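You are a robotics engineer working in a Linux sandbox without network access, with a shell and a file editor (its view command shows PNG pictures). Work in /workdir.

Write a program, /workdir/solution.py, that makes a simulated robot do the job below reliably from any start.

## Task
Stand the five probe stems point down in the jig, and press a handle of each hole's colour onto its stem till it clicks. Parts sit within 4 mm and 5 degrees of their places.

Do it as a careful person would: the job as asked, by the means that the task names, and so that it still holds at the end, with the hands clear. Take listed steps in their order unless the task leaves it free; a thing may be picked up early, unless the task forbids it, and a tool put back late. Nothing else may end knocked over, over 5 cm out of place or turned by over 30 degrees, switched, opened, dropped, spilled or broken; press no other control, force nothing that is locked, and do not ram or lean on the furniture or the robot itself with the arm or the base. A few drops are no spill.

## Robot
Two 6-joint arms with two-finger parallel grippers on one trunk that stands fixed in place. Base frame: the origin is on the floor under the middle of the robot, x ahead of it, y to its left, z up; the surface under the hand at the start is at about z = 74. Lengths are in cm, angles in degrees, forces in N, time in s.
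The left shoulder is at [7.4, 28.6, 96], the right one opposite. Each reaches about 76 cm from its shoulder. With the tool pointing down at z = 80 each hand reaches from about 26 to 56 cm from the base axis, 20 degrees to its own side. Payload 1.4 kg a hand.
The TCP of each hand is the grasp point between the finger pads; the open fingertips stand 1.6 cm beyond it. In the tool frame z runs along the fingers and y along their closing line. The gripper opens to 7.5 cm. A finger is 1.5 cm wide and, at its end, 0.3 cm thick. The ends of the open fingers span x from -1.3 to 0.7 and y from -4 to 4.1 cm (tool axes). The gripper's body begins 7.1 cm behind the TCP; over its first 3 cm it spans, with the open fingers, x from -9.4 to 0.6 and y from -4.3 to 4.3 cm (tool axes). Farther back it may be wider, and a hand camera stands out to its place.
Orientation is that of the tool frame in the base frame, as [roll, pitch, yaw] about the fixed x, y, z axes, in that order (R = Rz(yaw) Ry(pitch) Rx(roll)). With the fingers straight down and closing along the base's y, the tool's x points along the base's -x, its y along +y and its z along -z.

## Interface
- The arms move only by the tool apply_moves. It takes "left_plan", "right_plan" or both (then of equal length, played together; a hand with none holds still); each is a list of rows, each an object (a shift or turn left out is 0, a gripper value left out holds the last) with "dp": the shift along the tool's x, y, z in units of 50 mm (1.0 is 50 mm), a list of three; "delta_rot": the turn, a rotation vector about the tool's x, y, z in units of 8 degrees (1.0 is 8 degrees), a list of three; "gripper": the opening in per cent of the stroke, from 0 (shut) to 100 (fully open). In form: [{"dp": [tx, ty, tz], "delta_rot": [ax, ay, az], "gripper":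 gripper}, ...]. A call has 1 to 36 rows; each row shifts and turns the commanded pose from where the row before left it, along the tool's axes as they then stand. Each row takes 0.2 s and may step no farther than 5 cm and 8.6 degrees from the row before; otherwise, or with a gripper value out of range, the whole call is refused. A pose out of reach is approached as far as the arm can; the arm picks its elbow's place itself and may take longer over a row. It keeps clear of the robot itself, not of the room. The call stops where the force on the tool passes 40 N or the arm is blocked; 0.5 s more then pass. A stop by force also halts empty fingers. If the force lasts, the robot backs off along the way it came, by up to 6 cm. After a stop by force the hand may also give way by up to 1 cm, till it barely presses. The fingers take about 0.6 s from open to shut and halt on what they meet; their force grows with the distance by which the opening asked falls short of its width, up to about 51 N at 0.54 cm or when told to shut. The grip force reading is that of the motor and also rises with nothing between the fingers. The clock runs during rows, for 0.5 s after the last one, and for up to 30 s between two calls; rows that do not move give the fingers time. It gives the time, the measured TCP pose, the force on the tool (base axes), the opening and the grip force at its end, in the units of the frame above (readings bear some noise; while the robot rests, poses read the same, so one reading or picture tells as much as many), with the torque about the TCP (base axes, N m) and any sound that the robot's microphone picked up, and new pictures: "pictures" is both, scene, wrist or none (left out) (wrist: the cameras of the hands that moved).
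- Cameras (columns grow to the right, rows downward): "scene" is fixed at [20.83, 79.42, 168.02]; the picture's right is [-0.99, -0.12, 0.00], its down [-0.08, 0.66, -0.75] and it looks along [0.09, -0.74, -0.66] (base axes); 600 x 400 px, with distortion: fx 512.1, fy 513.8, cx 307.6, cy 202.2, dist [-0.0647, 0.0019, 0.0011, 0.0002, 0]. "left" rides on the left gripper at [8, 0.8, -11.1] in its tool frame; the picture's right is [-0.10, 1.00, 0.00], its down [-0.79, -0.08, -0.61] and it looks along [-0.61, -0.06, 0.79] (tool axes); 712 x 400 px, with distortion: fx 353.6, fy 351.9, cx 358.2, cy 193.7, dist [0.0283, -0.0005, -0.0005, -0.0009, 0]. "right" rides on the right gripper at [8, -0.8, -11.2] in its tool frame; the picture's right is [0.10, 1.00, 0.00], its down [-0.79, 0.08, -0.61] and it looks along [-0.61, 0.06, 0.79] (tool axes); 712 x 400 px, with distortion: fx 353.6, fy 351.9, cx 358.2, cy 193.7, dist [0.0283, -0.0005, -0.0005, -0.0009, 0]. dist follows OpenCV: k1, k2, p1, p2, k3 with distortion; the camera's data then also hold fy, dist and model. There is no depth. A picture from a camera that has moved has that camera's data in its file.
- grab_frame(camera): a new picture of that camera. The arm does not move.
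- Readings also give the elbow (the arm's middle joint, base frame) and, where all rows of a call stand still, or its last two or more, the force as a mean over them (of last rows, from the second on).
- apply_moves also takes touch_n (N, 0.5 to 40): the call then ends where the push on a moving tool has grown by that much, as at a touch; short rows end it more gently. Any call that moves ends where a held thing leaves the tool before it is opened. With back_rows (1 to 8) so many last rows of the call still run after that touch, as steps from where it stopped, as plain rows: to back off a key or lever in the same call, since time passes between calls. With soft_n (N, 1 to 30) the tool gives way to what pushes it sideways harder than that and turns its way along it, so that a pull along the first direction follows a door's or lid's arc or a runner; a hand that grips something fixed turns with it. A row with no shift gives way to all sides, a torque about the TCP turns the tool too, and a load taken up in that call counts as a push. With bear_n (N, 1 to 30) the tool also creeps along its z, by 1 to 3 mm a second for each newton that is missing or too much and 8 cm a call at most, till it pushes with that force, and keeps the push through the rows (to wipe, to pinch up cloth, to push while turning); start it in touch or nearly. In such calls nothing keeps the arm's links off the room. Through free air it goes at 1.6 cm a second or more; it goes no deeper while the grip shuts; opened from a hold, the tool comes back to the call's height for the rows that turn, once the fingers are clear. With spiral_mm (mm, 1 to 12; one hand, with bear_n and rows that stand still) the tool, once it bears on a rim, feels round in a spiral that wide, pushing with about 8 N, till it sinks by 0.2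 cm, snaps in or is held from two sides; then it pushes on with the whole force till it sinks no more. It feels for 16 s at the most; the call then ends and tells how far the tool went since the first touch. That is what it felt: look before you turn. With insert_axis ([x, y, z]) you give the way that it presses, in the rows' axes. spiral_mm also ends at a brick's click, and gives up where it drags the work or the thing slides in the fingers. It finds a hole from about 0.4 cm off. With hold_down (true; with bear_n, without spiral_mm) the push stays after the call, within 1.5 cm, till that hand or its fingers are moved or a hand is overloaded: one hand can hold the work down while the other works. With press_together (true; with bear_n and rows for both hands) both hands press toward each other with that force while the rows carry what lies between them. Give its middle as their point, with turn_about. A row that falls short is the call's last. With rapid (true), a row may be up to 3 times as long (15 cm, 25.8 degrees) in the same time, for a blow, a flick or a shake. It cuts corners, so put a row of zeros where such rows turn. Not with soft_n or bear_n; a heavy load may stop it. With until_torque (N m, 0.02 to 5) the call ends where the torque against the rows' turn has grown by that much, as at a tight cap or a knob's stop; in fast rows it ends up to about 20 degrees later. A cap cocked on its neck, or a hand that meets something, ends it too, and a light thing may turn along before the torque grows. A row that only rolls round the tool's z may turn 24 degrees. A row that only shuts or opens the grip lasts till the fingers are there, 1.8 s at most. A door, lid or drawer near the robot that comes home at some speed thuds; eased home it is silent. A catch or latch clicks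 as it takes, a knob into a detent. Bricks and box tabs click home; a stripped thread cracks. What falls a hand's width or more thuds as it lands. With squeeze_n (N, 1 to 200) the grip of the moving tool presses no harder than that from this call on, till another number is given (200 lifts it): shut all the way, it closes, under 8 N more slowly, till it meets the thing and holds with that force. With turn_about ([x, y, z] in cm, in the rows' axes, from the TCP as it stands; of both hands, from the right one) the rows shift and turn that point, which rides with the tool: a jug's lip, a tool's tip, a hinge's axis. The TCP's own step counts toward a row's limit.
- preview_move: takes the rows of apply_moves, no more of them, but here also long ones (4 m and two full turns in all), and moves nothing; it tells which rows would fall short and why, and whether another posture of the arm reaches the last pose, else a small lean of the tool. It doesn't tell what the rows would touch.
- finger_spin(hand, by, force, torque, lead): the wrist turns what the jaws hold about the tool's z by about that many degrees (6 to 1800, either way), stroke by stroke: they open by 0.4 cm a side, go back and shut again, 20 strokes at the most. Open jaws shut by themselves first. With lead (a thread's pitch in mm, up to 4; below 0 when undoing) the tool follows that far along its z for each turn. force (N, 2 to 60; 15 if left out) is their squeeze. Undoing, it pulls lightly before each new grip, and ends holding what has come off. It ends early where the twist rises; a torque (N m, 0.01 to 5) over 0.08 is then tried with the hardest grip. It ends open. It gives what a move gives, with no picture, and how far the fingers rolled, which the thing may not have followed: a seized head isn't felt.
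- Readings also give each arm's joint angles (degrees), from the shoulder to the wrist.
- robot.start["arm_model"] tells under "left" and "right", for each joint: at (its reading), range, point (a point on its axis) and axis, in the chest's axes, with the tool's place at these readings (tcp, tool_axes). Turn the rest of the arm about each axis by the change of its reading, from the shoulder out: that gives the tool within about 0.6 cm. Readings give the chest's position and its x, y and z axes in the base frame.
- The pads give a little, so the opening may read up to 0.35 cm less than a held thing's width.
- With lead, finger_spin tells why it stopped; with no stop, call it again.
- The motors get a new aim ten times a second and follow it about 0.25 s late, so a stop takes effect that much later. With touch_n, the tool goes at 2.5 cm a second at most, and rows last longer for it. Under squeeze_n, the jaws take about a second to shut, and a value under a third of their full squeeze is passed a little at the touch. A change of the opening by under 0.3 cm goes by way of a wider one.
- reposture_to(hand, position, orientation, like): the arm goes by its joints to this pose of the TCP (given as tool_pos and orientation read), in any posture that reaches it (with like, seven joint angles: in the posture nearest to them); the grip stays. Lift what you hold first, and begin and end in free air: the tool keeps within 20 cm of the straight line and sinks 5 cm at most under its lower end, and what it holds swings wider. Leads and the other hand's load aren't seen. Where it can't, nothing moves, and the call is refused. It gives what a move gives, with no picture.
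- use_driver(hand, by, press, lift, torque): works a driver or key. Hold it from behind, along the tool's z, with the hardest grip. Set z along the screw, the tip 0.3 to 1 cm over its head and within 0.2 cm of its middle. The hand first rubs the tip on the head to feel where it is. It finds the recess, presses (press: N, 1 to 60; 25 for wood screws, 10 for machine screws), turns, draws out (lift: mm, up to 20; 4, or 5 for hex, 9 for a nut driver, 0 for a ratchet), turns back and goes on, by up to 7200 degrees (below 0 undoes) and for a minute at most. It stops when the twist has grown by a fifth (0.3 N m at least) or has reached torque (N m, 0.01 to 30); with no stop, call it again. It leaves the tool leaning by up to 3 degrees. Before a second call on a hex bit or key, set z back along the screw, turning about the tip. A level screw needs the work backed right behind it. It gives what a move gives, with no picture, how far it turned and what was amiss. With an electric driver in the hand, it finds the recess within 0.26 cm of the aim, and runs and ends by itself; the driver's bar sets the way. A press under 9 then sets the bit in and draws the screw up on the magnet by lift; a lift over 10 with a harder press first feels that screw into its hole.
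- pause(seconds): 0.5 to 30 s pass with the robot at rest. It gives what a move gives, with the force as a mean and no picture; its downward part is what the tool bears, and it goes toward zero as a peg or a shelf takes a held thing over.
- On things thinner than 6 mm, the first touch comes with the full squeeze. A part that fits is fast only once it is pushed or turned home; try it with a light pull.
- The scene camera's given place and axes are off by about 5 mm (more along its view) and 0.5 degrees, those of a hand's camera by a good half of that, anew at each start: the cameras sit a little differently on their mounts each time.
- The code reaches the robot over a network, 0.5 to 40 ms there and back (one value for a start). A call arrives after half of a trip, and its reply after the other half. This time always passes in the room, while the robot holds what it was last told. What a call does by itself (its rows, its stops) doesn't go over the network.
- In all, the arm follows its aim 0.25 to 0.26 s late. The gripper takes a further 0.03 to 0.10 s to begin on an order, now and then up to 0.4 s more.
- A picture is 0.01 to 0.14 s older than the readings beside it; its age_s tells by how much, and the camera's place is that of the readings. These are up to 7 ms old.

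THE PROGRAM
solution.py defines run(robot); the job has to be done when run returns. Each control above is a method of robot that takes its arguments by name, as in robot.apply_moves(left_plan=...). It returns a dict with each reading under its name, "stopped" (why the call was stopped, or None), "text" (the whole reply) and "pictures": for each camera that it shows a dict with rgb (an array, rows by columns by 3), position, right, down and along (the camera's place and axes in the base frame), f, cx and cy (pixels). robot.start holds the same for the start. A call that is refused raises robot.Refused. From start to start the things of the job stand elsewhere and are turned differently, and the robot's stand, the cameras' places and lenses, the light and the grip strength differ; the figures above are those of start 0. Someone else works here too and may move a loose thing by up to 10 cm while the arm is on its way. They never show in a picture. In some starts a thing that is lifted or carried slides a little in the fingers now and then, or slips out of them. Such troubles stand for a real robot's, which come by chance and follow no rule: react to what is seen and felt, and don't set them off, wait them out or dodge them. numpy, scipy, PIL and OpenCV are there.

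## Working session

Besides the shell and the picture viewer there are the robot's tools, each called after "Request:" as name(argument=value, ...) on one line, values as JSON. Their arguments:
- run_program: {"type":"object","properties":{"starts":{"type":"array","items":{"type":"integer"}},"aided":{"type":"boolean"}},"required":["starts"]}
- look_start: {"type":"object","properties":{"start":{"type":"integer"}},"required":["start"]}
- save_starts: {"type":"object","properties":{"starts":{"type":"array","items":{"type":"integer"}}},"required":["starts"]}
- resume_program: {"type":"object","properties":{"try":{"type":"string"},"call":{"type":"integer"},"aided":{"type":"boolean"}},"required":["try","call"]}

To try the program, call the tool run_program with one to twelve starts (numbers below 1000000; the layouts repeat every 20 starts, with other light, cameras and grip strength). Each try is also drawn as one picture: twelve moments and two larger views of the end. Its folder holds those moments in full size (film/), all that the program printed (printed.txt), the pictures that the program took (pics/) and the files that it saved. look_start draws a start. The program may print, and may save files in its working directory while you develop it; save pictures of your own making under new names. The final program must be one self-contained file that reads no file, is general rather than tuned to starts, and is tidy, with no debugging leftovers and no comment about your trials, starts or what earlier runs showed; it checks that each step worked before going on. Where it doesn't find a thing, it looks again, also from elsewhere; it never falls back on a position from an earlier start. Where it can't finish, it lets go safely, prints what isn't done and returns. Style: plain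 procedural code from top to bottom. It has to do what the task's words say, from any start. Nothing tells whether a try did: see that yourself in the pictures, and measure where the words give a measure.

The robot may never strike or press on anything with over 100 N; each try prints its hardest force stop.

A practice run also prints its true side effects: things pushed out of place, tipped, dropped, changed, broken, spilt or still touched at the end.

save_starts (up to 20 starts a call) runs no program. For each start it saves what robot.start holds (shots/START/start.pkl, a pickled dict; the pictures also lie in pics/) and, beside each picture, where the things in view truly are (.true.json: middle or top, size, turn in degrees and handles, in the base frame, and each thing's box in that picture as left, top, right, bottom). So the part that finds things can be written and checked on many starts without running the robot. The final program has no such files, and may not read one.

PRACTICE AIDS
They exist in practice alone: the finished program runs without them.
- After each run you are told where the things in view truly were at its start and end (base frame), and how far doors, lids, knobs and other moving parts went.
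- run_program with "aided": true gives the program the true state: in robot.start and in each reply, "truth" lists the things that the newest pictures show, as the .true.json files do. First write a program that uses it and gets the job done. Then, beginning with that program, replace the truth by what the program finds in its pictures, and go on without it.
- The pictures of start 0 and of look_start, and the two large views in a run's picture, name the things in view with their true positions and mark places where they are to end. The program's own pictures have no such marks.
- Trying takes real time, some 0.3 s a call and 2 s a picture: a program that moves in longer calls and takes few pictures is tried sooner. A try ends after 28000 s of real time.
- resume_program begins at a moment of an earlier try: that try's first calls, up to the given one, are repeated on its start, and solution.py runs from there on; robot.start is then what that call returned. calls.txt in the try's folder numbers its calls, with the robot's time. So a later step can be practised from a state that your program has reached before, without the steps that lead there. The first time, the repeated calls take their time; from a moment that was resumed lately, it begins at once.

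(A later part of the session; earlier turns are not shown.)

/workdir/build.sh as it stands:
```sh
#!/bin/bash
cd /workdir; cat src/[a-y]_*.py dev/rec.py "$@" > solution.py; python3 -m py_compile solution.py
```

```bash
cd /workdir && cat src/f_see.py src/g_pick.py
```

```text
# ---------------------------------------------------------------- seeing the parts

def new_part(name, end, axis):
    """A stem, or the handle of a colour: its point or bore, and its axis from there to the other end."""
    outline = STEM_OUTLINE if name == 'stem' else HANDLE_OUTLINE
    return {'name': name, 'end': np.array(end, float), 'axis': unit(axis), 'outline': outline,
            'length': outline[0, -1], 'radius': outline[1].max()}


def along(part, distance):
    return part['end'] + np.asarray(distance, float)[..., None] * part['axis']


def middle_of(part):
    return along(part, part['length'] / 2)


def likeness(shot, grid, name, cell):
    """How much each point of a grid looks like the part, and whether it is seen.

    A stem stands out thinly and has a dark tang, a handle has its colour; what the empty scene shows too does not count.
    """
    view, seen = sample(shot, grid)
    log = np.log(view + 12)
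    red, green, blue = np.moveaxis(log, -1, 0)
    if name == 'stem':
        off = log - (cv2.medianBlur((log * 45).astype(np.uint8), int(0.7 / cell) * 2 + 1) + 0.5) / 45
        layers = [np.linalg.norm(off, axis=-1) / 0.5, -off.max(-1) / 0.9]
    else:
        layers = [{'red': (red - np.maximum(green, blue) - 0.5) / 0.5,
                   'yellow': np.minimum((green - blue - 0.55) / 0.5, (green - red + 0.55) / 0.2),
                   'green': (green - np.maximum(red, blue) - 0.05) / 0.4,
                   'blue': np.minimum((blue - red - 0.1) / 0.7, (blue - green + 0.05) / 0.2),
                   'black': np.minimum((0.62 - view.max(-1) / shot['white']) / 0.3, (0.9 - np.ptp(log, axis=-1)) / 0.5)}[name]]
    if 'empty' in shot:
        change = cv2.GaussianBlur(log - np.log(sample(shot['empty'], grid)[0] + 12), (0, 0), 1)
        layers = [np.minimum(layer, (np.linalg.norm(change, axis=-1) - 0.08) / 0.25) for layer in layers]
    return np.clip(layers, 0, 1), seen


def slopes(layers, blur):
    smooth = [cv2.GaussianBlur(layer.astype(np.float32), (0, 0), blur) for layer in layers]
    return np.stack([slope for layer in smooth for slope in np.gradient(layer)], -1)


def match(shot, part, slack, slide, swing):
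    """Lay the part's outline onto one picture, up to slack across, slide along and swing degrees off the guess.

    Returns the part as it seems to lie, the direction across it, the stretch of it that shows and how well it fits.
    """
    cell, half = 0.04, part['length'] / 2
    middle = middle_of(part)
    across = unit(np.cross(part['axis'], middle - shot['at']))
    plane = np.array([part['axis'], across])
    inner = np.ceil(np.array([half + 4 * part['radius'], part['radius'] + 0.3]) / cell).astype(int)
    search = np.ceil(np.array([slide, slack]) / cell).astype(int) + 1
    outer = inner + search + [10, int((half + 1) * np.radians(swing) / cell) + 20]
    layers, seen = likeness(shot, middle + plan_grid(np.zeros(3), *(outer * cell), cell)[..., :2] @ plane, part['name'], cell)
    seen = cv2.erode(seen.astype(np.float32), np.ones((5, 5)))
    found = slopes(layers, 1.2) * seen[..., None]

    s, t = np.arange(-inner[0], inner[0] + 1) * cell + half, np.arange(-inner[1], inner[1] + 1) * cell
    discs = np.linspace(0, part['length'], int(part['length'] / cell))
    rays = along(part, discs) - shot['at']
    slant = np.linalg.norm(np.cross(rays, part['axis']), axis=1) / np.maximum(abs(rays @ part['axis']), 0.3)
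    widths = np.sqrt(np.maximum(np.interp(discs, *part['outline']) ** 2 - (np.maximum(abs(s[:, None] - discs) - cell, 0) * slant) ** 2, 0))
    pieces = [widths.max(1)] + [widths[:, discs > STEM_LENGTH - TANG_LENGTH].max(1) for _ in range(part['name'] == 'stem')]
    model = slopes([np.clip((w[:, None] - abs(t)) / cell + 0.5, 0, 1) * (w[:, None] > 0) for w in pieces], 1.6)
    model[..., 2:] *= 2

    def turned(image, angle):
        M = cv2.getRotationMatrix2D((float(outer[1]), float(outer[0])), -angle, 1)
        M[:, 2] -= (outer - inner - search)[::-1]
        return cv2.warpAffine(image, M, tuple(int(n) for n in 2 * (inner + search)[::-1] + 1))

    step = np.degrees(0.07 / half)
    angles = step * np.arange(-int(swing / step) - 1, int(swing / step) + 2)
    energy = (model ** 2).sum(-1)
    score = np.array([cv2.matchTemplate(turned(found, angle), model, cv2.TM_CCORR)
                      - 0.3 * cv2.matchTemplate(turned(seen, angle), energy, cv2.TM_CCORR) for angle in angles])
    a, i, j = np.array(np.unravel_index(np.argmax(score[1:-1, 1:-1, 1:-1]), np.array(score.shape) - 2)) + 1
    angle = angles[a] + step * vertex(*score[a - 1:a + 2, i, j])
    shift = cell * (np.array([i + vertex(*score[a, i - 1:i + 2, j]), j + vertex(*score[a, i, j - 1:j + 2])]) - search)
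    plane = np.array([mix(*plane, angle), mix(*plane, angle + 90)])
    shows = turned(seen, angles[a])[i:i + len(s), j:j + len(t)]
    power = (model ** 2 * shows[..., None]).sum(1)
    stretch = s[power[:, 1] > 0.3 * np.median((model[..., 1] ** 2).sum(1))]
    agree = (turned(found, angles[a])[i:i + len(s), j:j + len(t)] * model).sum(1)
    ends = np.average(np.clip(s, 0, part['length']), weights=power[:, ::2].sum(1) + 1e-9)
    return {'part': new_part(part['name'], middle + (shift - [half, 0]) @ plane, plane[0]), 'across': plane[1],
            'stretch': (stretch[0], stretch[-1]) if len(stretch) else (0, 0), 'ends': ends,
            'end_share': power[:, ::2].sum() / (model[..., ::2] ** 2).sum(), 'share': power.sum() / energy.sum(),
            'end_fit': agree[:, -2].sum() / (power[:, -2].sum() + 0.1 * (model[..., -2] ** 2).sum()),
            'fit': (score[a, i, j] + 0.3 * power.sum()) / (power.sum() + 0.05 * energy.sum())}


def flipped(part):
    return new_part(part['name'], along(part, part['length']), -part['axis'])


def spot(shot, name, z):
    """Parts of one kind that lie at about the height z, from one picture; the best fit comes first."""
    cell = 0.1
    grid = plan_grid(np.r_[shot['at'][:2], z], 36, 36, cell)
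    layers, seen = likeness(shot, grid, name, cell)
    seen &= (np.linalg.norm(grid - shot['at'], axis=-1) < 1.6 * (shot['at'][2] - z)) & (grid[..., 0] < world['jig'][0] + 10)
    like = (layers[0] * seen).astype(np.float32)
    guesses = []
    if name == 'stem':
        lines = cv2.HoughLinesP((like > 0.6).astype(np.uint8), 1, np.pi / 360, 100, minLineLength=130, maxLineGap=20)
        for j0, i0, j1, i1 in [] if lines is None else lines.reshape(-1, 4):
            guesses.append(((grid[i0, j0] + grid[i1, j1]) / 2, unit(grid[i1, j1] - grid[i0, j0])))
    else:
        window, axes = plan_grid(np.zeros(3), 4.4, 4.4, cell), heading(np.arange(0.0, 180, 10))
        scores = []
        for axis in axes:
            out = np.maximum(abs(window @ axis) - HANDLE_LENGTH / 2, abs(window @ np.cross(UP, axis)) - HANDLE_RADIUS)
            inside, around = out < -0.1, (out > 0.25) & (out < 0.8)
            scores.append(cv2.filter2D(like, -1, (inside / inside.sum() - around / around.sum()).astype(np.float32)))
        guesses = [(grid[i, j], axes[np.argmax(np.array(scores)[:, i, j])]) for i, j in peaks(np.max(scores, axis=0), 0.5, 31)[:4]]
    found, tried = [], []
    for middle, axis in guesses:
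        if not any(np.linalg.norm(np.cross(middle - at, way)) < 0.7 and abs(axis @ way) > 0.99 for at, way in tried):
            tried.append((middle, axis))
            guess = new_part(name, middle, axis)
            guess['end'] = along(guess, -guess['length'] / 2)
            reach = (0.4, 4.5, 2.5) if name == 'stem' else (0.5, 0.8, 9)
            best = max((match(shot, part, *reach) for part in (guess, flipped(guess))), key=lambda m: m['fit'] * m['share'])
            ends = along(best['part'], [0, guess['length']]) - shot['at']
            ends = shot['at'] + ends * (z - shot['at'][2]) / ends[:, 2:]
            best['part'] = new_part(name, ends.mean(0) - guess['length'] / 2 * unit(ends[1] - ends[0]), ends[1] - ends[0])
            found.append(best)
    return sorted(found, key=lambda m: -m['fit'] * m['share'])


def locate(shots, part, reach, shift, tilt, axes=np.eye(3)):
    """The part's place from several pictures, and the matches that were used.

    reach is how far to search; shift and tilt tell how far the guess may be off along the given axes.
    """
    guess, length = part, part['length']
    for limits in (reach, (0.2, 0.3, np.degrees(0.25 / length))):
        matches = [(shot, match(shot, part, *limits)) for shot in shots]
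        matches = [(shot, m) for shot, m in matches if m['fit'] > 0.2 and m['share'] > 0.12]
        rows = [np.r_[way, way] / 2 / spread for way, spread in zip(axes.T, shift)]
        rows += [np.r_[-way, way] / (length * np.radians(spread)) for way, spread in zip(axes.T, tilt)]
        rows.append(np.r_[-part['axis'], part['axis']] / 0.01)
        aims = [0] * 6 + [length * (1 - part['axis'] @ guess['axis']) / 0.01]
        for shot, m in matches:
            lengthwise = unit(np.cross(m['across'], along(m['part'], m['ends']) - shot['at']))
            for s, way in ((m['stretch'][0], m['across'] / 0.04), (m['stretch'][1], m['across'] / 0.04),
                           (m['ends'], lengthwise * np.sqrt(m['end_share']) / 0.1)):
                rows.append(np.r_[(1 - s / length) * way, s / length * way])
                aims.append(way @ (along(m['part'], s) - along(guess, s)))
        ends = along(guess, [0, length]) + np.linalg.lstsq(np.array(rows), np.array(aims), rcond=None)[0].reshape(2, 3)
        part = new_part(part['name'], ends[0], ends[1] - ends[0])
    return part, [dict(m, hand=shot['hand']) for shot, m in matches]


def carried(part, p, R):
    """A part given in the tool's frame, in the base frame."""
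    return dict(part, end=p + R @ part['end'], axis=R @ part['axis'])


def in_tool(part, p, R):
    return dict(part, end=R.T @ (part['end'] - p), axis=R.T @ part['axis'])


def anchor(shot):
    """Shift a picture's camera so that the rings in it lie where the jig's holes are."""
    places = {hole['colour']: hole['at'] for hole in world['holes']}
    off = [at - places[name] for name, at in find_rings(shot, world['jig'], 5, 14) if np.linalg.norm(at - places[name]) < 0.7]
    if off:
        shot['at'] = shot['at'] - np.median(off, axis=0)
    return shot


# ---------------------------------------------------------------- finding a part and picking it up

def holding_pose(held, end, axis, toward):
    """The tool's pose that has a held part's end at this place and along axis, with the fingers pointing toward."""
    R = frame(axis, toward) @ frame(held['axis'], UP).T
    return end - R @ held['end'], R


def seat_of(hole):
    """Where the next part's end meets its seat, and how far it goes in."""
    if hole['filled']:
        return hole['at'] + (STEM_LENGTH - HOLE_DEPTH) * UP, BORE_DEPTH
    return hole['at'], HOLE_DEPTH - 0.8


def choose_heading(hand, held, hole):
    """The cost and the direction of the fingers with which a part so held best goes into its seat."""
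    mouth, depth = seat_of(hole)
    angles = np.arange(-50.0, 51, 5)
    p, R = holding_pose(held, mouth, UP, heading(angles))
    q = np.array([motor_angles(hand, p + height * UP, R) for height in (4, -depth)])
    margin = joint_margin(q).min(0)
    room = clearance(hand, q, TUCKED, obstacles(hole)).min(0)
    cost = abs(angles - 20 * SIDE[hand]) / 4 + np.maximum(15 - margin, 0) + 15 * np.maximum(1.2 - room, 0)
    cost[(margin < 5) | (room < 0)] = np.inf
    return cost.min(), angles[np.argmin(cost)]


def choose_grip(part, hole):
    """The hand, the part's place in it and the fingers' direction that suit both the part and its seat."""
    stem = part['name'] == 'stem'
    down = frame(part['axis'], -UP)[:, 0]
    rolls = np.array([0.0, 8, -8, 16, -16, 24, -24])
    towards = mix(down, np.cross(part['axis'], down), rolls)
    flat = stem and along(part, STEM_LENGTH / 2)[2] < TABLE_Z + 1.3
    options = []
    for hand in SIDE:
        for lean in (0, 10, 20) if stem else (0, 10, 20, 30):
            axis = -mix(heading(0.0), UP, lean)
            held = new_part(part['name'], 0.4 * UP - (12 - 0.135 * lean) * axis if stem else -3 * axis, axis)
            p, R = holding_pose(held, part['end'], part['axis'], towards)
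            q = np.array([motor_angles(hand, p - height * towards, R) for height in (0, 7)])
            margin = joint_margin(q).min(0)
            room = clearance(hand, q, TUCKED, obstacles()[1:]).min(0)
            cost = (choose_heading(hand, held, hole)[0] + np.maximum(15 - margin, 0) + 4 * np.maximum(3.5 - room, 0)
                    + abs(rolls) * (0.5 if stem and not flat else 1) + abs(lean - (5 if flat else 20)) / (2 if stem else 3))
            for k in np.flatnonzero((margin > 4) & (room > 0) & np.isfinite(cost)):
                key = (hand, lean, rolls[k])
                blame = sum(sum(a == b for a, b in zip(key, failed)) ** 2 for failed in world['failed'])
                options.append((cost[k] + 2 * blame, key, held, towards[k]))
    if not options:
        raise OutOfReach
    print('   grip', min(options, key=lambda option: option[0])[:2], len(options))  #D
    return min(options, key=lambda option: option[0])[1:]


def title(name):
    return name if name == 'stem' else name + ' handle'


def resting_heights(name):
    """The heights of a part's axis where it is laid out, and on the bare table."""
    return (STEM_REST_Z, TABLE_Z + STEM_RADIUS) if name == 'stem' else (HANDLE_REST_Z, TABLE_Z + HANDLE_RADIUS)


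def survey(place, names):
    """Look down on a place of the table and note the parts of these kinds that lie in view."""
    options = []
    for hand in SIDE:
        bearing = np.degrees(np.arctan2(place[1] + 30 * SIDE[hand], place[0]))
        q, choice = viewing_poses(hand, np.r_[place, TABLE_Z + 2], np.arange(-60, 61, 15), (55, 65, 75, 85), (30, 36), (0,), 30, TUCKED)
        cost = (abs(choice[:, 0]) / 5 + abs(choice[:, 1] - 75) / 2 - choice[:, 2] / 2 + np.maximum(15 - joint_margin(q), 0) / 2
                + abs(bearing) / 3 + 5 * (abs(arms[OTHER[hand]]['q'] - TUCKED).max() > 7))
        options += [(cost.min(), hand, q[np.argmin(cost)])] if len(q) else []
    if not options:
        return
    _, hand, posture = min(options, key=lambda option: option[0])
    travel(OTHER[hand], TUCKED)
    set_gap(hand, WIDE_GAP)
    travel(hand, posture)
    shot = hide_probes(look(hand))
    for name in names:
        found = spot(shot, name, resting_heights(name)[0])
        print('   survey', len(LOG) - 1, hand, place, name, [(middle_of(m['part'])[:2], brief(m)) for m in found[:7]])  #D
        for m in found[::-1]:
            if m['share'] > 0.6 and m['fit'] > 0.3 and m['end_fit'] > 0.18:
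                world['seen'] = [m] + [old for old in world['seen'] if not same_place(old['part'], m['part'])]


def same_place(a, b):
    return a['name'] == b['name'] and np.linalg.norm(middle_of(a) - middle_of(b)) < 1.8


def candidates(name):
    """The parts of a kind that have been seen, the clear ones first; looks over more of the table when they run out."""
    likely = world['likely'].get(name, world['jig'][:2] + [-15, -12 if name == 'stem' else 12])
    places = [np.array([x, y]) for x in world['jig'][0] + np.arange(-26, 7, 10) for y in np.arange(-36, 37, 12)]
    places = [likely] + sorted((place for place in places if np.linalg.norm(place - likely) > 4), key=lambda place: np.linalg.norm(place - likely))
    wanted = [name] if name == 'stem' else [hole['colour'] for hole in world['holes'] if not hole['capped']]
    tried = []
    for looks, place in enumerate(places + [None]):
        while True:
            fresh = [m for m in world['seen'] if m['part']['name'] == name and (m['fit'] > 0.45 or looks > 3)
                     and sum(same_place(m['part'], old) for old in tried) < 2]
            if not fresh:
                break
            best = max(fresh, key=lambda m: m['fit'] * m['share'])
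            world['seen'] = [m for m in world['seen'] if m is not best]
            tried.append(best['part'])
            yield best['part']
        if place is not None:
            survey(place, wanted)


def examine(part, hole):
    """Fix a lying part's place from two near views; None if it is not where it was seen."""
    (hand, _, _), held, toward = choose_grip(part, hole)
    p, R = holding_pose(held, part['end'], part['axis'], toward)
    sides = motor_angles(hand, p - 8 * toward + np.outer((6, -6, 4, -4), R[:, 1]), R)
    travel(OTHER[hand], TUCKED)
    set_gap(hand, OPEN_GAP)
    ease = np.minimum(np.minimum(joint_margin(sides) / 2, clearance(hand, sides)), [3.2, 3.2, 3, 3])
    shots = []
    for posture in [sides[np.argmax(ease)]] * int(ease.max() > 0.5) + [motor_angles(hand, p - 7 * toward, R)]:
        travel(hand, posture)
        shots.append(hide_probes(look(hand)))
    both = [locate(shots, guess, (1.3, 1.8, 7), (2, 2, 2), (10, 10, 10)) for guess in (part, flipped(part))]
    scores = [sum(m['fit'] * m['share'] for m in matches) for _, matches in both]
    part, matches = both[int(scores[1] > 1.15 * scores[0])]
    print('   examine', len(LOG) - 1, hand, middle_of(part), part['axis'], [[brief(m) for m in ms] for _, ms in both]); truth(part)  #D
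    if len(matches) < len(shots) or min(m['fit'] for m in matches) < 0.3:
        return None
    height = middle_of(part)[2]
    level = min(resting_heights(part['name']), key=lambda level: abs(height - level))
    if abs(height - level) < 0.85 and abs(part['axis'][2]) * part['length'] < 0.8:
        part = new_part(part['name'], np.r_[part['end'][:2], level], part['axis'] * [1, 1, 0])
        return locate(shots[-1:], part, (0.5, 0.6, 2), (1, 1, 0.02), (5, 5, 0.1))[0]
    return part if TABLE_Z - 1 < height < JIG_Z + 3 else None


def grasp(part, hole):
    """Take a lying part and lift it; returns the hand, or None if the part has been moved meanwhile."""
    key, held, toward = choose_grip(part, hole)
    hand, arm = key[0], arms[key[0]]
    world['failed'].append(key)
    p, R = holding_pose(held, part['end'], part['axis'], toward)
    p0, R0 = tool_pose(hand)
    if np.linalg.norm(p - 7 * toward - p0) > 2.5 or np.linalg.norm(turn_vector(R0.T @ R)) > 5:
        travel(OTHER[hand], TUCKED)
        set_gap(hand, OPEN_GAP)
        travel(hand, motor_angles(hand, p - 7 * toward, R))
    for height in (5, 3.2):
        glide(hand, p - height * toward, R)
    near, matches = locate([hide_probes(look(hand))], part, (0.8, 0.8, 5), (1, 1, 0.02), (5, 5, 0.1))
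    print('   low', len(LOG) - 1, middle_of(near) - middle_of(part), [brief(m) for m in matches])  #D
    if not matches or np.linalg.norm(middle_of(near) - middle_of(part)) > 0.7:
        glide(hand, p - 7 * toward, R)
        return None
    p, R = holding_pose(held, near['end'], near['axis'], toward)
    for height in (2, 1, 0):
        glide(hand, p - height * toward, R)
    short = np.linalg.norm(tool_pose(hand)[0] - p)
    print('   down', world['n'], (tool_pose(hand)[0] - p) @ R, arm['force'])  #D
    if short < 1.6:
        set_gap(hand, 0)
    print('   shut', arm['gap'], (tool_pose(hand)[0] - p) @ R)  #D
    if not 0.55 * near['radius'] * 2 < arm['gap'] < near['radius'] * 2 + 0.25:
        set_gap(hand, OPEN_GAP)
        glide(hand, p - 7 * toward, R)
        raise Stuck('the fingers did not close on the %s' % title(part['name']))
    held = in_tool(near, *tool_pose(hand))
    arm['holds'] = new_part(part['name'], held['end'] * [1, 0, 1], held['axis'] * [1, 0, 1])
    arm['source'] = (near, toward)
    glide(hand, p - 8 * toward, R)
    pose = tool_pose(hand)
    seen, matches = locate([hide_probes(look(hand))], carried(arm['holds'], *pose), (0.35, 0.4, 2), (0.1, 0.15, 0.03), (0.3, 0.7, 0.3), pose[1])
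    arm['holds'] = in_tool(seen, *pose)
    print('   lifted', len(LOG) - 1, arm['holds']['end'], arm['holds']['axis'], [brief(m) for m in matches])  #D
    return hand


def fetch(name, hole):
    """Find a part and pick it up; returns the hand that holds it."""
    why = 'no %s is to be seen' % title(name)
    for seen in candidates(name):
        try:
            part = examine(seen, hole)
            if part:
                world['likely'][name] = middle_of(part)[:2]
                hand = grasp(part, hole)
                if hand:
                    return hand
        except OutOfReach:
            why = 'no hand reaches the %s as it lies' % title(name)
            print('   unreachable', middle_of(seen), seen['axis'])  #D
    raise Stuck(why)


def lay_back(hand):
    """Put the held part down where it was taken from."""
    arm = arms[hand]
    part, toward = arm['source']
    p, R = holding_pose(arm['holds'], part['end'], part['axis'], toward)
    travel(OTHER[hand], TUCKED)
    travel(hand, motor_angles(hand, p - 7 * toward, R))
    for height in (4, 2, 0.8, 0):
        glide(hand, p - height * toward, R)
    arm['holds'] = None
    set_gap(hand, OPEN_GAP)
    glide(hand, p - 7 * toward, R)
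```

```bash
cd /workdir && cat src/h_fit.py; cat dev/full.py dev/rec.py dev/p.sh
```

```text
# ---------------------------------------------------------------- fitting a held part to its seat

def held_part(hand):
    return carried(arms[hand]['holds'], *tool_pose(hand))


def placed_part(name, hole):
    """A part in its final place at a hole."""
    depth = HOLE_DEPTH if name == 'stem' else HOLE_DEPTH + BORE_DEPTH - STEM_LENGTH
    return new_part(name, hole['at'] - depth * UP, UP)


def move_end(hand, end, toward, step=0.35, load=None):
    """Bring the held part's end to a place, with the part upright."""
    return glide(hand, *holding_pose(arms[hand]['holds'], end, UP, toward), step, load)


def shows(shot, hole, name):
    """How far above its final place a picture shows this part at a hole; None if it does not show it."""
    part = placed_part(name, hole)
    hide_probes(shot, hole)
    if name == 'stem':
        hide(shot, np.vstack([hole['at'] + CIRCLE, hole['at'] - 5 * UP + CIRCLE]))
    m = match(shot, part, 0.8, 2.2, 3)
    proud = (m['part']['end'] - part['end'])[2]
    print('   shows', len(LOG) - 1, name, hole['colour'], brief(m), 'off %.2f' % proud)  #D
    return proud if m['fit'] > 0.3 and m['share'] > 0.3 and (name != 'stem' or abs(proud) < 1.3) else None


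def inspect(hole, name):
    """Look at a hole from up to three sides till the part shows there; returns what shows() tells."""
    part = placed_part(name, hole)
    points = along(part, np.linspace(4.5 * (name == 'stem'), part['length'], 10))
    near = 'left' if hole['at'][1] > 0 else 'right'
    for hand, sight in ((near, 0), (OTHER[near], -30 * SIDE[near]), (near, 55 * SIDE[near])):
        travel(OTHER[hand], TUCKED)
        set_gap(hand, WIDE_GAP)
        travel(hand, watching_postures(hand, hole, points, sight, [TUCKED])[0][0])
        proud = shows(anchor(look(hand)), hole, name)
        if proud is not None:
            return proud
    return None


def measure(hand, hole, empty):
    """See with the other hand's camera how the part lies in the fingers; returns how far that was off, or None."""
    arm, pose, guess = arms[hand], tool_pose(hand), held_part(hand)
    shot = hide_probes(look(OTHER[hand], empty), hole)
    best, least = None, 0.25
    for reach in ((1.3, 1.3, 6), (2.2, 3.0, 24)):
        part, matches = locate([shot], guess, reach, (0.8, 0.02, 0.8), (8, 0.1, 8), pose[1])
        print('   measure', len(LOG) - 1, in_tool(part, *pose)['end'] - arm['holds']['end'], np.degrees(in_tool(part, *pose)['axis'] - arm['holds']['axis']), [brief(m) for m in matches])  #D
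        if matches and matches[0]['fit'] > least:
            best, least = part, matches[0]['fit'] + 0.15
        if least > 0.6:
            break
    if best is None:
        return None
    arm['holds'] = in_tool(best, *pose)
    return max(np.linalg.norm(best['end'] - guess['end']), 5 * np.linalg.norm(best['axis'] - guess['axis']))


def find_mouth(hand, hole, empty):
    """Where the held part has to go in: the hole, or the top of its stem as both cameras see it."""
    if not hole['filled']:
        return hole['at']
    shots = [hide_probes(look(OTHER[hand]), hole), hide_probes(look(hand), hole)]
    shots[0].update(at=empty['at'], axes=empty['axes'])
    for shot in shots:
        hide(shot, np.vstack([along(held_part(hand), s) + CIRCLE for s in (0, HANDLE_LENGTH)]))
    stem, matches = locate(shots, placed_part('stem', hole), (0.6, 0.7, 2), (0.12, 0.12, 0.8), (0.8, 0.8, 0.8))
    print('   stem', len(LOG) - 1, along(stem, STEM_LENGTH) - seat_of(hole)[0], [(m['hand'], brief(m)) for m in matches])  #D
    return along(stem, STEM_LENGTH)


def line_up(hand, hole, toward, empty):
    """Bring the held part close over its seat, till two looks at it agree; returns the seat's mouth, or None."""
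    mouth = seat_of(hole)[0]
    for looks, heights in enumerate(((3.8, 3.1), (2.4, 1.8, 1.3), (2.4, 1.8, 1.3), (2.4, 1.8, 1.3))):
        for height in heights:
            move_end(hand, mouth + height * UP, toward)
        change = measure(hand, hole, empty)
        if change is None:
            break
        if looks and change < 0.35:
            return find_mouth(hand, hole, empty)
    return None


def push_in(hand, mouth, toward, depth, most):
    """Lower the held part into the mouth of its seat; once it is in, push with up to most newtons. Returns how deep it got."""
    arm = arms[hand]
    world['snapped'] = False
    force, stuck, touched, deep = 0, False, False, (mouth - held_part(hand)['end'])[2]
    for _ in range(50):
        lead = fk(hand, np.array([arm['aim'], arm['q']]))
        spare = min(9 - np.linalg.norm(lead[0][0] - lead[0][1]), (18 - np.linalg.norm(turn_vector(lead[1][0].T @ lead[1][1]))) / 2)
        more = max(min(1.0 + force / 6, (most if deep > 0.8 else 2.0) - force, spare), 0) * stuck
        load = lead_for(hand, -more * UP, arm['holds']['end']) if touched else None
        reply = move_end(hand, mouth - (deep + 0.6 * (not stuck)) * UP, toward, load=load)
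        gone = (mouth - held_part(hand)['end'])[2] - deep
        deep, force = deep + gone, force + more
        print('      push', world['n'], 'deep %.2f force %.1f' % (deep, force), 'off', (held_part(hand)['end'] - mouth)[:2], 'tilt', np.degrees(held_part(hand)['axis'])[:2], 'lead', arm['aim'] - arm['q'], 'F', arm['force'])  #D
        if world['snapped'] or deep >= depth or reply['stopped'] or (stuck and more < 0.1 and gone < 0.05):
            break
        if stuck:
            force = max(force - 1.5 * max(gone - 0.1, 0), 0)
        stuck = gone < 0.25 and deep > -0.9
        touched = touched or stuck
    relax(hand)
    return deep


def let_go(hand):
    """Open the fingers at the seat and draw the hand back."""
    arm = arms[hand]
    stem = arm['holds']['name'] == 'stem'
    arm['holds'] = None
    set_gap(hand, 2.2 if stem else OPEN_GAP - 0.2)
    p, R = tool_pose(hand)
    glide(hand, p - 5 * unit(R[:, 2] * [1, 1, 0]) + (4 if stem else 1) * UP, R)


def mount(hand, hole):
    """Carry the held part over its seat, line it up under the other hand's camera, push it home and see that it stands."""
    arm, eye = arms[hand], OTHER[hand]
    name = arm['holds']['name']
    mouth, depth = seat_of(hole)
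    heights = np.arange(0, 24, 1.5) if name == 'stem' else np.r_[-9:10:1.5, -1, 0.5, 1, 2]
    nudges = [(0, 0), (0, 0), (0.3, 0), (-0.3, 0), (0, 0.35), (0, -0.35), (0, 0), (0, 0.7), (0, -0.7)]
    used = []
    while nudges and len(used) < 4:
        cost, angle = choose_heading(hand, arm['holds'], hole)
        if not np.isfinite(cost):
            break
        toward = heading(angle)
        p, R = holding_pose(arm['holds'], mouth, UP, toward)
        postures = motor_angles(hand, p + np.outer((2, 4.5, -depth), UP), R)
        travel(eye, TUCKED)
        travel(hand, TUCKED)
        set_gap(eye, WIDE_GAP)
        views, sights = watching_postures(eye, hole, mouth + np.outer(heights, UP), angle - 90 * SIDE[hand], [*postures, TUCKED])
        pick = np.argmin([sum(abs(sight - old) < 15 for old in used) for sight in sights])
        used.append(sights[pick])
        travel(eye, views[pick])
        empty = anchor(look(eye))
        travel(hand, postures[1])
        for _ in range(4):
            seen = line_up(hand, hole, toward, empty)
            if seen is not None:
                aim = seen + np.dot(nudges.pop(0), [toward, np.cross(UP, toward)])
                deep = push_in(hand, aim, toward, depth + 1.2 * hole['filled'], 14 if hole['filled'] else 3)
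                print('   PUSHED', name, 'nudge', aim - seen, 'deep %.2f' % deep, world['snapped'])  #D
                if name != 'stem': look(eye, empty), look(hand)  #D
                if world['snapped'] or (0.9 < deep < depth + 1.2 if hole['filled'] else deep > 2):
                    hole.update(filled=True, capped=name != 'stem', clicked=name != 'stem' and world['snapped'])
                    let_go(hand)
                    return shows(look(eye, empty), hole, name) is not None
            move_end(hand, held_part(hand)['end'] * [1, 1, 0] + (mouth[2] + 4.5) * UP, toward, 0.7)
            if seen is None or not nudges:
                break
    raise Stuck('the %s does not find its seat' % title(name))


def press_again(hole, proud, lean):
    """Take hold of a handle that sits on its stem but has not clicked, and push it home."""
    axis = -mix(heading(0.0), UP, lean)
    held = new_part(hole['colour'], 0.4 * UP - 3.3 * axis, axis)
    (cost, angle), hand = min((choose_heading(hand, held, hole), hand) for hand in SIDE)
    if not np.isfinite(cost):
        raise Stuck('no hand reaches the %s on its stem' % title(hole['colour']))
    toward = heading(angle)
    part = placed_part(hole['colour'], hole)
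    part['end'] = along(part, max(proud, 0))
    p, R = holding_pose(held, part['end'], UP, toward)
    travel(OTHER[hand], TUCKED)
    set_gap(hand, OPEN_GAP + 0.4)
    travel(hand, motor_angles(hand, p - 5 * toward, R))
    glide(hand, p - 3.5 * toward, R)
    part, _ = locate([hide_probes(look(hand), hole)], part, (0.8, 0.8, 3), (0.3, 0.6, 0.1), (0.5, 0.5, 0.5), frame(UP, toward))
    p, R = holding_pose(held, part['end'], UP, toward)
    for back in (2, 1, 0):
        glide(hand, p - back * toward, R)
    set_gap(hand, 0)
    arms[hand]['holds'] = held
    if arms[hand]['gap'] > HANDLE_RADIUS:
        push_in(hand, held_part(hand)['end'] + (BORE_DEPTH - max(proud, 0)) * UP, toward, BORE_DEPTH + 1.5, 14)
        hole['clicked'] = world['snapped']
    print('   AGAIN', hand, world['snapped'])  #D
    let_go(hand)


# ---------------------------------------------------------------- the job

def make_safe():
    """Back the hands off the work, put down what they hold and tuck the arms in."""
    for hand in sorted(SIDE, key=lambda hand: arms[hand]['holds'] is not None):
        for attempt in range(3):
            try:
                if attempt == 0 and clearance(hand, arms[hand]['q']) < 1.5:
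                    relax(hand)
                    if not arms[hand]['holds']:
                        set_gap(hand, OPEN_GAP - 0.4)
                    p, R = tool_pose(hand)
                    glide(hand, p + (5 * UP if arms[hand]['holds'] else -5 * R[:, 2]), R)
                if arms[hand]['holds']:
                    lay_back(hand)
                travel(hand, TUCKED)
                break
            except (Stuck, world['robot'].Refused) as trouble:
                print('While clearing the %s arm: %s.' % (hand, trouble))


def fit_part(name, hole):
    """Fetch a part and fit it at a hole; after a mishap, see what stands there and try anew."""
    state = 'filled' if name == 'stem' else 'capped'
    world['failed'], sure = [], True
    for attempt in range(7):
        try:
            print('==', name, hole['colour'], 'n', world['n'], 't', world['t'])  #D
            if not sure:
                hole[state] = True
                proud = inspect(hole, name)
                hole[state] = proud is not None or hole['clicked']
            if not hole[state]:
                sure = mount(fetch(name, hole), hole)
            elif name != 'stem' and not hole['clicked']:
                press_again(hole, proud, (20, 30, 10)[attempt % 3])
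            else:
                return
            if sure and (name == 'stem' or hole['clicked']):
                return
        except (Stuck, world['robot'].Refused) as trouble:
            print('At the %s hole: %s.' % (hole['colour'], trouble))
            make_safe()
        sure = False


def job(robot):
    try:
        begin(robot)
    except (Stuck, robot.Refused) as trouble:
        print('Nothing is done: %s.' % trouble)
        return
    for hole in world['holes']:
        fit_part('stem', hole)
    for hole in world['holes']:
        if hole['filled']:
            fit_part(hole['colour'], hole)
    make_safe()
    inspect(world['holes'][2], world['holes'][2]['colour'])
    for hole in world['holes']:
        if not hole['clicked']:
            lack = 'a click of its handle' if hole['capped'] else 'its handle' if hole['filled'] else 'its stem and handle'
            print('Not done: the %s hole lacks %s.' % (hole['colour'], lack))

def run(robot):
    try:
        job(robot)
    finally:
        dump()


import pickle, time, copy
np.set_printoptions(precision=2, suppress=True, linewidth=200)
LOG = []
_print = print
_out = open('log.txt', 'w')
def print(*a):
    text = ' '.join(str(x) for x in a).replace('np.float32', '').replace('np.float64', '').replace('array', '')
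    _out.write(text + '\n'); _out.flush()
    if text.startswith(('At the', 'Not', 'While', '   STOP')): _print(text[:150])
TRACE = []
class Spy:
    def __init__(self, robot):
        self.robot = robot; self.start = robot.start; self.Refused = robot.Refused
        world['n'] = 0; world['t'] = robot.start.get('t', 0)
        if robot.start.get('truth'): world['truth'] = robot.start['truth']
    def __getattr__(self, name):
        def call(**kw):
            reply = getattr(self.robot, name)(**kw)
            world['n'] += 1
            if reply.get('truth'): world['truth'] = reply['truth']
            if 't' in reply:
                world['t'] = reply['t']; world['reply'] = reply
                TRACE.append((world['n'], {k: v for k, v in kw.items() if 'plan' not in k}, {k: v for k, v in reply.items() if k not in ('pictures', 'truth')}))
            if reply.get('stopped'): print('   STOP', world['n'], reply['stopped'])
            for line in reply['text'].split('\n'):
                if 'sound' in line.lower() or 'heard' in line or 'click' in line: print('   SOUND', world['n'], line)
            return reply
        return call
_look = look
def look(hand, empty=None):
    s = _look(hand, empty)
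    s['id'] = len(LOG)
    LOG.append(dict(s, empty=empty['id'] if empty else None, rgb=s['rgb'].astype(np.uint8), free=s['free'].astype(np.uint8), truth=world.get('truth'), n=world.get('n'), tool={h: tool_pose(h) for h in SIDE},
                    holds={h: (dict(arms[h]['holds']) if arms[h]['holds'] else None) for h in SIDE}))
    return s
def brief(m):
    return 'f%.2f s%.2f e%.2f' % (m['fit'], m['share'], m['end_fit'])
def truth(part):
    c = [t for t in world.get('truth', []) if t['name'] == ('probe stem' if part['name'] == 'stem' else part['name'] + ' handle')]
    if c:
        t = min(c, key=lambda t: np.linalg.norm(np.array(t['centre']) - middle_of(part))); print('      truth', {k: t[k] for k in ('centre', 'yaw', 'tilt') if k in t})
_send = send
AIMS = []; SNAP = {}
def send(hand, *a, **k):
    r = _send(hand, *a, **k)
    if len(SNAP) < 100000: SNAP[world['n']] = copy.deepcopy(dict(arms={h: {k: v for k, v in a.items() if k != 'view'} for h, a in arms.items()}, world={k: v for k, v in world.items() if k not in ('robot', 'reply', 'sightings', 'truth', 'spy')}))
    AIMS.append((world['n'], hand, arms[hand]['aim'], arms[hand]['q'], r[hand + '_ft_force'], r[hand + '_ft_torque']))
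    return r
_begin = begin
def begin(robot):
    return _begin(Spy(robot))
def state():
    return dict(arms=arms, world={k: v for k, v in world.items() if k not in ('robot', 'reply')})
def dump():
    pickle.dump(dict(log=LOG, trace=TRACE, aims=AIMS, snap=SNAP, **state()), open('log.pkl', 'wb'))
def resume(robot, run, n):
    d = pickle.load(open('/workdir/runs/%s/log.pkl' % run, 'rb'))
    k = max(i for i in d['snap'] if i <= n)
    arms.update(d['snap'][k]['arms']); world.update(d['snap'][k]['world']); world['sightings'] = d['world']['sightings']
    world['robot'] = Spy(robot); world['n'] = n
    for h in SIDE: arms[h]['view'] = d['arms'][h]['view']
    return d
#!/bin/bash
# p.sh run [grep -v pattern] 
sed 's/np.float32//g; s/np.float64//g; s/array//g' /workdir/runs/$1/log.txt | grep -v -E "${2:- push }" | cut -c1-${3:-200}
```

```bash
cd /workdir && ./build.sh dev/full.py && ls runs | tail -8
```

```text
021_start0
022_start0
023_start1
023_start2
023_start3
023_start4
023_start5
023_start6
```

Request:
run_program(starts=[1,2,7,8], aided=true)

```text
start 1: the program ran to its end; ended at 779 s after 496 calls; force stops 0; side effects: none; picture: runs/024_start1/film.png
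truly, at the start (base frame, cm): probe stem middle [27.8, -26.6, 76.6], turned 107.0 degrees; probe stem middle [31.3, -25.8, 76.6], turned 107.0 degrees; probe stem middle [34.8, -24.9, 76.6], turned 107.0 degrees; probe stem middle [38.2, -23.4, 76.6], turned 107.0 degrees; probe stem middle [41.6, -22.5, 76.6], turned 107.0 degrees; red handle middle [36.8, 4.2, 75.7], turned 76.0 degrees; yellow handle middle [29.7, 5.2, 75.7], turned 76.0 degrees; green handle middle [40.4, 3.7, 75.7], turned 76.0 degrees; blue handle middle [26.1, 5.7, 75.7], turned 76.0 degrees; black handle middle [33.2, 4.7, 75.7], turned 76.0 degrees; stem rest middle [34.8, -24.7, 75.4], turned -73.0 degrees; handle board middle [33.2, 4.7, 74.5], turned -98.0 degrees; red hose plug middle [25.2, 14.9, 74.7], turned 90.0 degrees; blue hose plug middle [33.8, 14.9, 74.7], turned 90.0 degrees; yellow hose plug middle [29.5, 18.9, 74.7], turned 90.0 degrees; green hose plug middle [38.1, 18.9, 74.7], turned 90.0 degrees
truly, at the end (base frame, cm): probe stem middle [47.9, -19.6, 84.9], turned -155.0 degrees; probe stem middle [48.1, -0.5, 84.9], turned -169.0 degrees; probe stem middle [48.0, -14.9, 84.9], turned -162.0 degrees; probe stem middle [48.1, -10.1, 84.9], turned -165.0 degrees; probe stem middle [47.9, -5.3, 84.9], turned -161.0 degrees; red handle middle [48.2, -0.7, 95.7], turned -180.0 degrees; yellow handle middle [47.7, -5.3, 95.7], turned -177.0 degrees; green handle middle [48.1, -10.3, 95.7], turned -169.0 degrees; blue handle middle [48.0, -15.0, 95.7], turned 178.0 degrees; black handle middle [47.7, -19.6, 95.7], turned -166.0 degrees; yellow hose plug middle [29.5, 18.9, 74.7], turned 90.0 degrees; red hose plug middle [25.2, 14.9, 74.7], turned 90.0 degrees;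 handle board middle [33.8, 5.1, 74.5], turned -93.0 degrees; blue hose plug middle [33.8, 14.9, 74.7], turned 90.0 degrees; leaflet middle [66.6, -13.2, 87.3], turned -80.0 degrees; green hose plug middle [38.1, 18.9, 74.7], turned 90.0 degrees

start 2: the program ran to its end; ended at 794 s after 509 calls; force stops 0; side effects: none; picture: runs/024_start2/film.png
truly, at the start (base frame, cm): probe stem middle [28.9, -20.0, 76.6], turned 92.0 degrees; probe stem middle [32.5, -20.1, 76.6], turned 92.0 degrees; probe stem middle [36.1, -20.2, 76.6], turned 92.0 degrees; probe stem middle [39.7, -19.7, 76.6], turned 92.0 degrees; probe stem middle [43.3, -19.8, 76.6], turned 92.0 degrees; red handle middle [40.9, -2.1, 75.7], turned 80.0 degrees; yellow handle middle [33.7, -1.6, 75.7], turned 80.0 degrees; green handle middle [44.5, -2.4, 75.7], turned 80.0 degrees; blue handle middle [30.1, -1.4, 75.7], turned 80.0 degrees; black handle middle [37.3, -1.9, 75.7], turned 80.0 degrees; stem rest middle [36.1, -20.0, 75.4], turned -88.0 degrees; yellow hose plug middle [34.5, 23.9, 74.7], turned 90.0 degrees; red hose plug middle [30.2, 19.9, 74.7], turned 90.0 degrees; green hose plug middle [43.1, 23.9, 74.7], turned 90.0 degrees; blue hose plug middle [38.8, 19.9, 74.7], turned 90.0 degrees; handle board middle [37.3, -1.9, 74.5], turned -94.0 degrees
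truly, at the end (base frame, cm): probe stem middle [52.9, -14.7, 84.9], turned -157.0 degrees; probe stem middle [52.9, -9.8, 84.9], turned -165.0 degrees; probe stem middle [53.1, -5.0, 84.9], turned -169.0 degrees; probe stem middle [52.9, 4.5, 84.9], turned -163.0 degrees; probe stem middle [53.0, -0.4, 84.9], turned -158.0 degrees; red handle middle [52.7, 4.3, 95.7], turned -178.0 degrees; yellow handle middle [53.0, -0.6, 95.7], turned -177.0 degrees; green handle middle [53.2, -5.0, 95.7], turned -170.0 degrees; blue handle middle [52.7, -9.8, 95.7], turned -176.0 degrees; black handle middle [52.7, -14.7, 95.7], turned -156.0 degrees; handle board middle [37.9, -1.8, 74.5], turned -92.0 degrees; red hose plug middle [30.2, 19.9, 74.7], turned 90.0 degrees; yellow hose plug middle [34.5, 23.9, 74.7], turned 90.0 degrees; leaflet middle [68.5, -10.7, 87.3], turned -92.0 degrees; blue hose plug middle [38.8, 19.9, 74.7], turned 90.0 degrees; stem rest middle [35.8, -20.1, 75.4], turned -89.0 degrees

start 7: the program ran to its end; ended at 967 s after 623 calls; force stops 0; side effects: none; picture: runs/024_start7/film.png
truly, at the start (base frame, cm): probe stem middle [30.1, -22.6, 76.6], turned 99.0 degrees; probe stem middle [33.7, -22.2, 76.6], turned 99.0 degrees; probe stem middle [37.3, -21.9, 76.6], turned 99.0 degrees; probe stem middle [40.8, -21.0, 76.6], turned 99.0 degrees; probe stem middle [44.3, -20.6, 76.6], turned 99.0 degrees; red handle middle [41.8, -1.2, 75.7], turned 65.0 degrees; yellow handle middle [34.9, 1.1, 75.7], turned 65.0 degrees; green handle middle [45.2, -2.3, 75.7], turned 65.0 degrees; blue handle middle [31.5, 2.2, 75.7], turned 65.0 degrees; black handle middle [38.3, -0.1, 75.7], turned 65.0 degrees;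 stem rest middle [37.2, -21.7, 75.4], turned -81.0 degrees; handle board middle [38.3, -0.1, 74.5], turned -108.0 degrees; red hose plug middle [30.2, 19.9, 74.7], turned 90.0 degrees; blue hose plug middle [38.8, 19.9, 74.7], turned 90.0 degrees; yellow hose plug middle [34.5, 23.9, 74.7], turned 90.0 degrees; green hose plug middle [43.1, 23.9, 74.7], turned 90.0 degrees
truly, at the end (base frame, cm): probe stem middle [52.9, -9.9, 84.9], turned -167.0 degrees; probe stem middle [53.0, -14.7, 84.9], turned -163.0 degrees; probe stem middle [53.1, -4.9, 84.9], turned -164.0 degrees; probe stem middle [52.9, -0.1, 84.9], turned -165.0 degrees; probe stem middle [53.1, 4.5, 84.9], turned -155.0 degrees; red handle middle [53.4, 4.5, 95.7], turned 169.0 degrees; yellow handle middle [52.8, 0.1, 95.7], turned 161.0 degrees; green handle middle [53.3, -4.8, 95.7], turned -171.0 degrees; blue handle middle [52.8, -10.1, 95.7], turned 156.0 degrees; black handle middle [53.0, -14.9, 95.7], turned 155.0 degrees; red hose plug middle [30.2, 19.9, 74.7], turned 90.0 degrees; yellow hose plug middle [34.5, 23.9, 74.7], turned 90.0 degrees; handle board middle [39.6, -0.8, 74.5], turned -110.0 degrees; leaflet middle [72.0, -6.9, 87.3], turned -101.0 degrees; blue hose plug middle [38.8, 19.9, 74.7], turned 90.0 degrees; green hose plug middle [43.1, 23.9, 74.7], turned 90.0 degrees
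At the green hole: the fingers did not close on the green handle.

start 8: the program ran to its end; ended at 843 s after 531 calls; force stops 1, the hardest at 40 N; side effects: none; picture: runs/024_start8/film.png
truly, at the start (base frame, cm): probe stem middle [31.3, -0.9, 76.6], turned 90.0 degrees; probe stem middle [34.9, -1.2, 76.6], turned 90.0 degrees; probe stem middle [38.5, -1.4, 76.6], turned 90.0 degrees; probe stem middle [42.1, -1.0, 76.6], turned 90.0 degrees; probe stem middle [45.7, -1.2, 76.6], turned 90.0 degrees; red handle middle [40.6, 20.1, 75.7], turned 81.0 degrees; yellow handle middle [33.5, 20.4, 75.7], turned 81.0 degrees; green handle middle [44.2, 20.0, 75.7], turned 81.0 degrees; blue handle middle [29.9, 20.5, 75.7], turned 81.0 degrees; black handle middle [37.0, 20.2, 75.7], turned 81.0 degrees; handle board middle [37.0, 20.2, 74.5], turned -92.0 degrees; red hose plug middle [30.2, 29.9, 74.7], turned 90.0 degrees; blue hose plug middle [38.8, 29.9, 74.7], turned 90.0 degrees; stem rest middle [38.5, -1.2, 75.4], turned -90.0 degrees; yellow hose plug middle [34.5, 33.9, 74.7], turned 90.0 degrees; green hose plug middle [43.1, 33.9, 74.7], turned 90.0 degrees
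truly, at the end (base frame, cm): probe stem middle [52.9, 0.3, 84.9], turned -157.0 degrees; probe stem middle [52.9, -4.7, 84.9], turned -154.0 degrees; probe stem middle [53.0, 4.8, 84.9], turned -150.0 degrees; probe stem middle [52.9, 9.8, 84.9], turned -143.0 degrees; probe stem middle [53.1, 14.5, 84.9], turned -135.0 degrees; red handle middle [53.1, 14.3, 95.7], turned -169.0 degrees; yellow handle middle [52.7, 9.9, 95.7], turned -165.0 degrees; green handle middle [53.0, 4.6, 95.7], turned 164.0 degrees; blue handle middle [52.7, 0.4, 95.7], turned 148.0 degrees; black handle middle [52.8, -4.8, 95.7], turned 144.0 degrees; stem rest middle [38.4, -1.4, 75.4], turned -90.0 degrees; handle board middle [38.6, 18.3, 74.5], turned -88.0 degrees; leaflet middle [76.0, -0.9, 87.3], turned -83.0 degrees; blue hose plug middle [38.8, 29.9, 74.7], turned 90.0 degrees; green hose plug middle [43.1, 33.9, 74.7], turned 90.0 degrees; red hose plug middle [30.2, 29.9, 74.7], turned 90.0 degrees
   STOP 383 stopped in row 7 (left hand): the force on the tool passed its limit at 40 N (the readings are from after the stop); the commanded pose is
At the green hole: the fingers did not close on the green handle.
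```

```bash
cd /workdir && for r in 024_start1 024_start2 024_start7 024_start8; do echo "=== $r"; grep -E "PUSHED|At the|AGAIN|STOP|Not|While|unreach" runs/$r/log.txt | cut -c1-160; done
```

```text
=== 024_start1
   PUSHED stem nudge [0. 0. 0.] deep 3.72 False
   PUSHED stem nudge [0. 0. 0.] deep 3.66 False
   PUSHED stem nudge [0. 0. 0.] deep 3.94 False
   PUSHED stem nudge [0. 0. 0.] deep 3.84 False
   PUSHED stem nudge [0. 0. 0.] deep 3.99 False
   PUSHED black nudge [0. 0. 0.] deep 2.67 True
   PUSHED blue nudge [0. 0. 0.] deep 2.54 True
   PUSHED green nudge [0. 0. 0.] deep 2.29 True
   PUSHED yellow nudge [0. 0. 0.] deep 2.54 True
   PUSHED red nudge [0. 0. 0.] deep 2.23 True
=== 024_start2
   PUSHED stem nudge [0. 0. 0.] deep 4.17 False
   PUSHED stem nudge [0. 0. 0.] deep 4.10 False
   PUSHED stem nudge [0. 0. 0.] deep 3.90 False
   PUSHED stem nudge [0. 0. 0.] deep 3.91 False
   PUSHED stem nudge [0. 0. 0.] deep 3.78 False
   PUSHED black nudge [0. 0. 0.] deep 2.92 True
   PUSHED blue nudge [0. 0. 0.] deep 2.93 True
   PUSHED green nudge [0. 0. 0.] deep 2.75 True
   PUSHED yellow nudge [0. 0. 0.] deep 2.72 True
   PUSHED red nudge [0. 0. 0.] deep 0.11 False
   PUSHED red nudge [0. 0. 0.] deep 2.54 True
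=== 024_start7
   PUSHED stem nudge [0. 0. 0.] deep 3.85 False
   PUSHED stem nudge [0. 0. 0.] deep 4.08 False
   PUSHED stem nudge [0. 0. 0.] deep 4.07 False
   PUSHED stem nudge [0. 0. 0.] deep 3.88 False
   PUSHED stem nudge [0. 0. 0.] deep 0.47 False
   PUSHED stem nudge [0. 0. 0.] deep 0.34 False
   PUSHED stem nudge [0.29 0.08 0.  ] deep 0.34 False
   PUSHED stem nudge [-0.29 -0.08  0.  ] deep 0.30 False
   PUSHED stem nudge [-0.09  0.34  0.  ] deep 0.48 False
   PUSHED stem nudge [ 0.09 -0.34  0.  ] deep 4.28 False
   PUSHED black nudge [0. 0. 0.] deep 2.62 True
   PUSHED blue nudge [0. 0. 0.] deep 2.42 True
At the green hole: the fingers did not close on the green handle.
   PUSHED green nudge [0. 0. 0.] deep 2.27 True
   PUSHED yellow nudge [0. 0. 0.] deep 2.17 True
   PUSHED red nudge [0. 0. 0.] deep 2.31 True
=== 024_start8
   PUSHED stem nudge [0. 0. 0.] deep 3.73 False
   PUSHED stem nudge [0. 0. 0.] deep 4.06 False
   unreachable [42.74 38.72 76.6 ] [ 0.04 -1.    0.  ]
   PUSHED stem nudge [0. 0. 0.] deep 4.48 False
   PUSHED stem nudge [0. 0. 0.] deep 4.12 False
   PUSHED stem nudge [0. 0. 0.] deep 4.02 False
   PUSHED black nudge [0. 0. 0.] deep 2.58 True
   PUSHED blue nudge [0. 0. 0.] deep 2.39 True
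   STOP 383 stopped in row 7 (left hand): the force on the tool passed its limit at 40 N (the readings are from after the stop); the commanded pose is now the m
At the green hole: the fingers did not close on the green handle.
   PUSHED green nudge [0. 0. 0.] deep 2.36 True
   PUSHED yellow nudge [0. 0. 0.] deep 2.53 True
   PUSHED red nudge [0. 0. 0.] deep -0.06 False
   PUSHED red nudge [0. 0. 0.] deep 2.61 True
```

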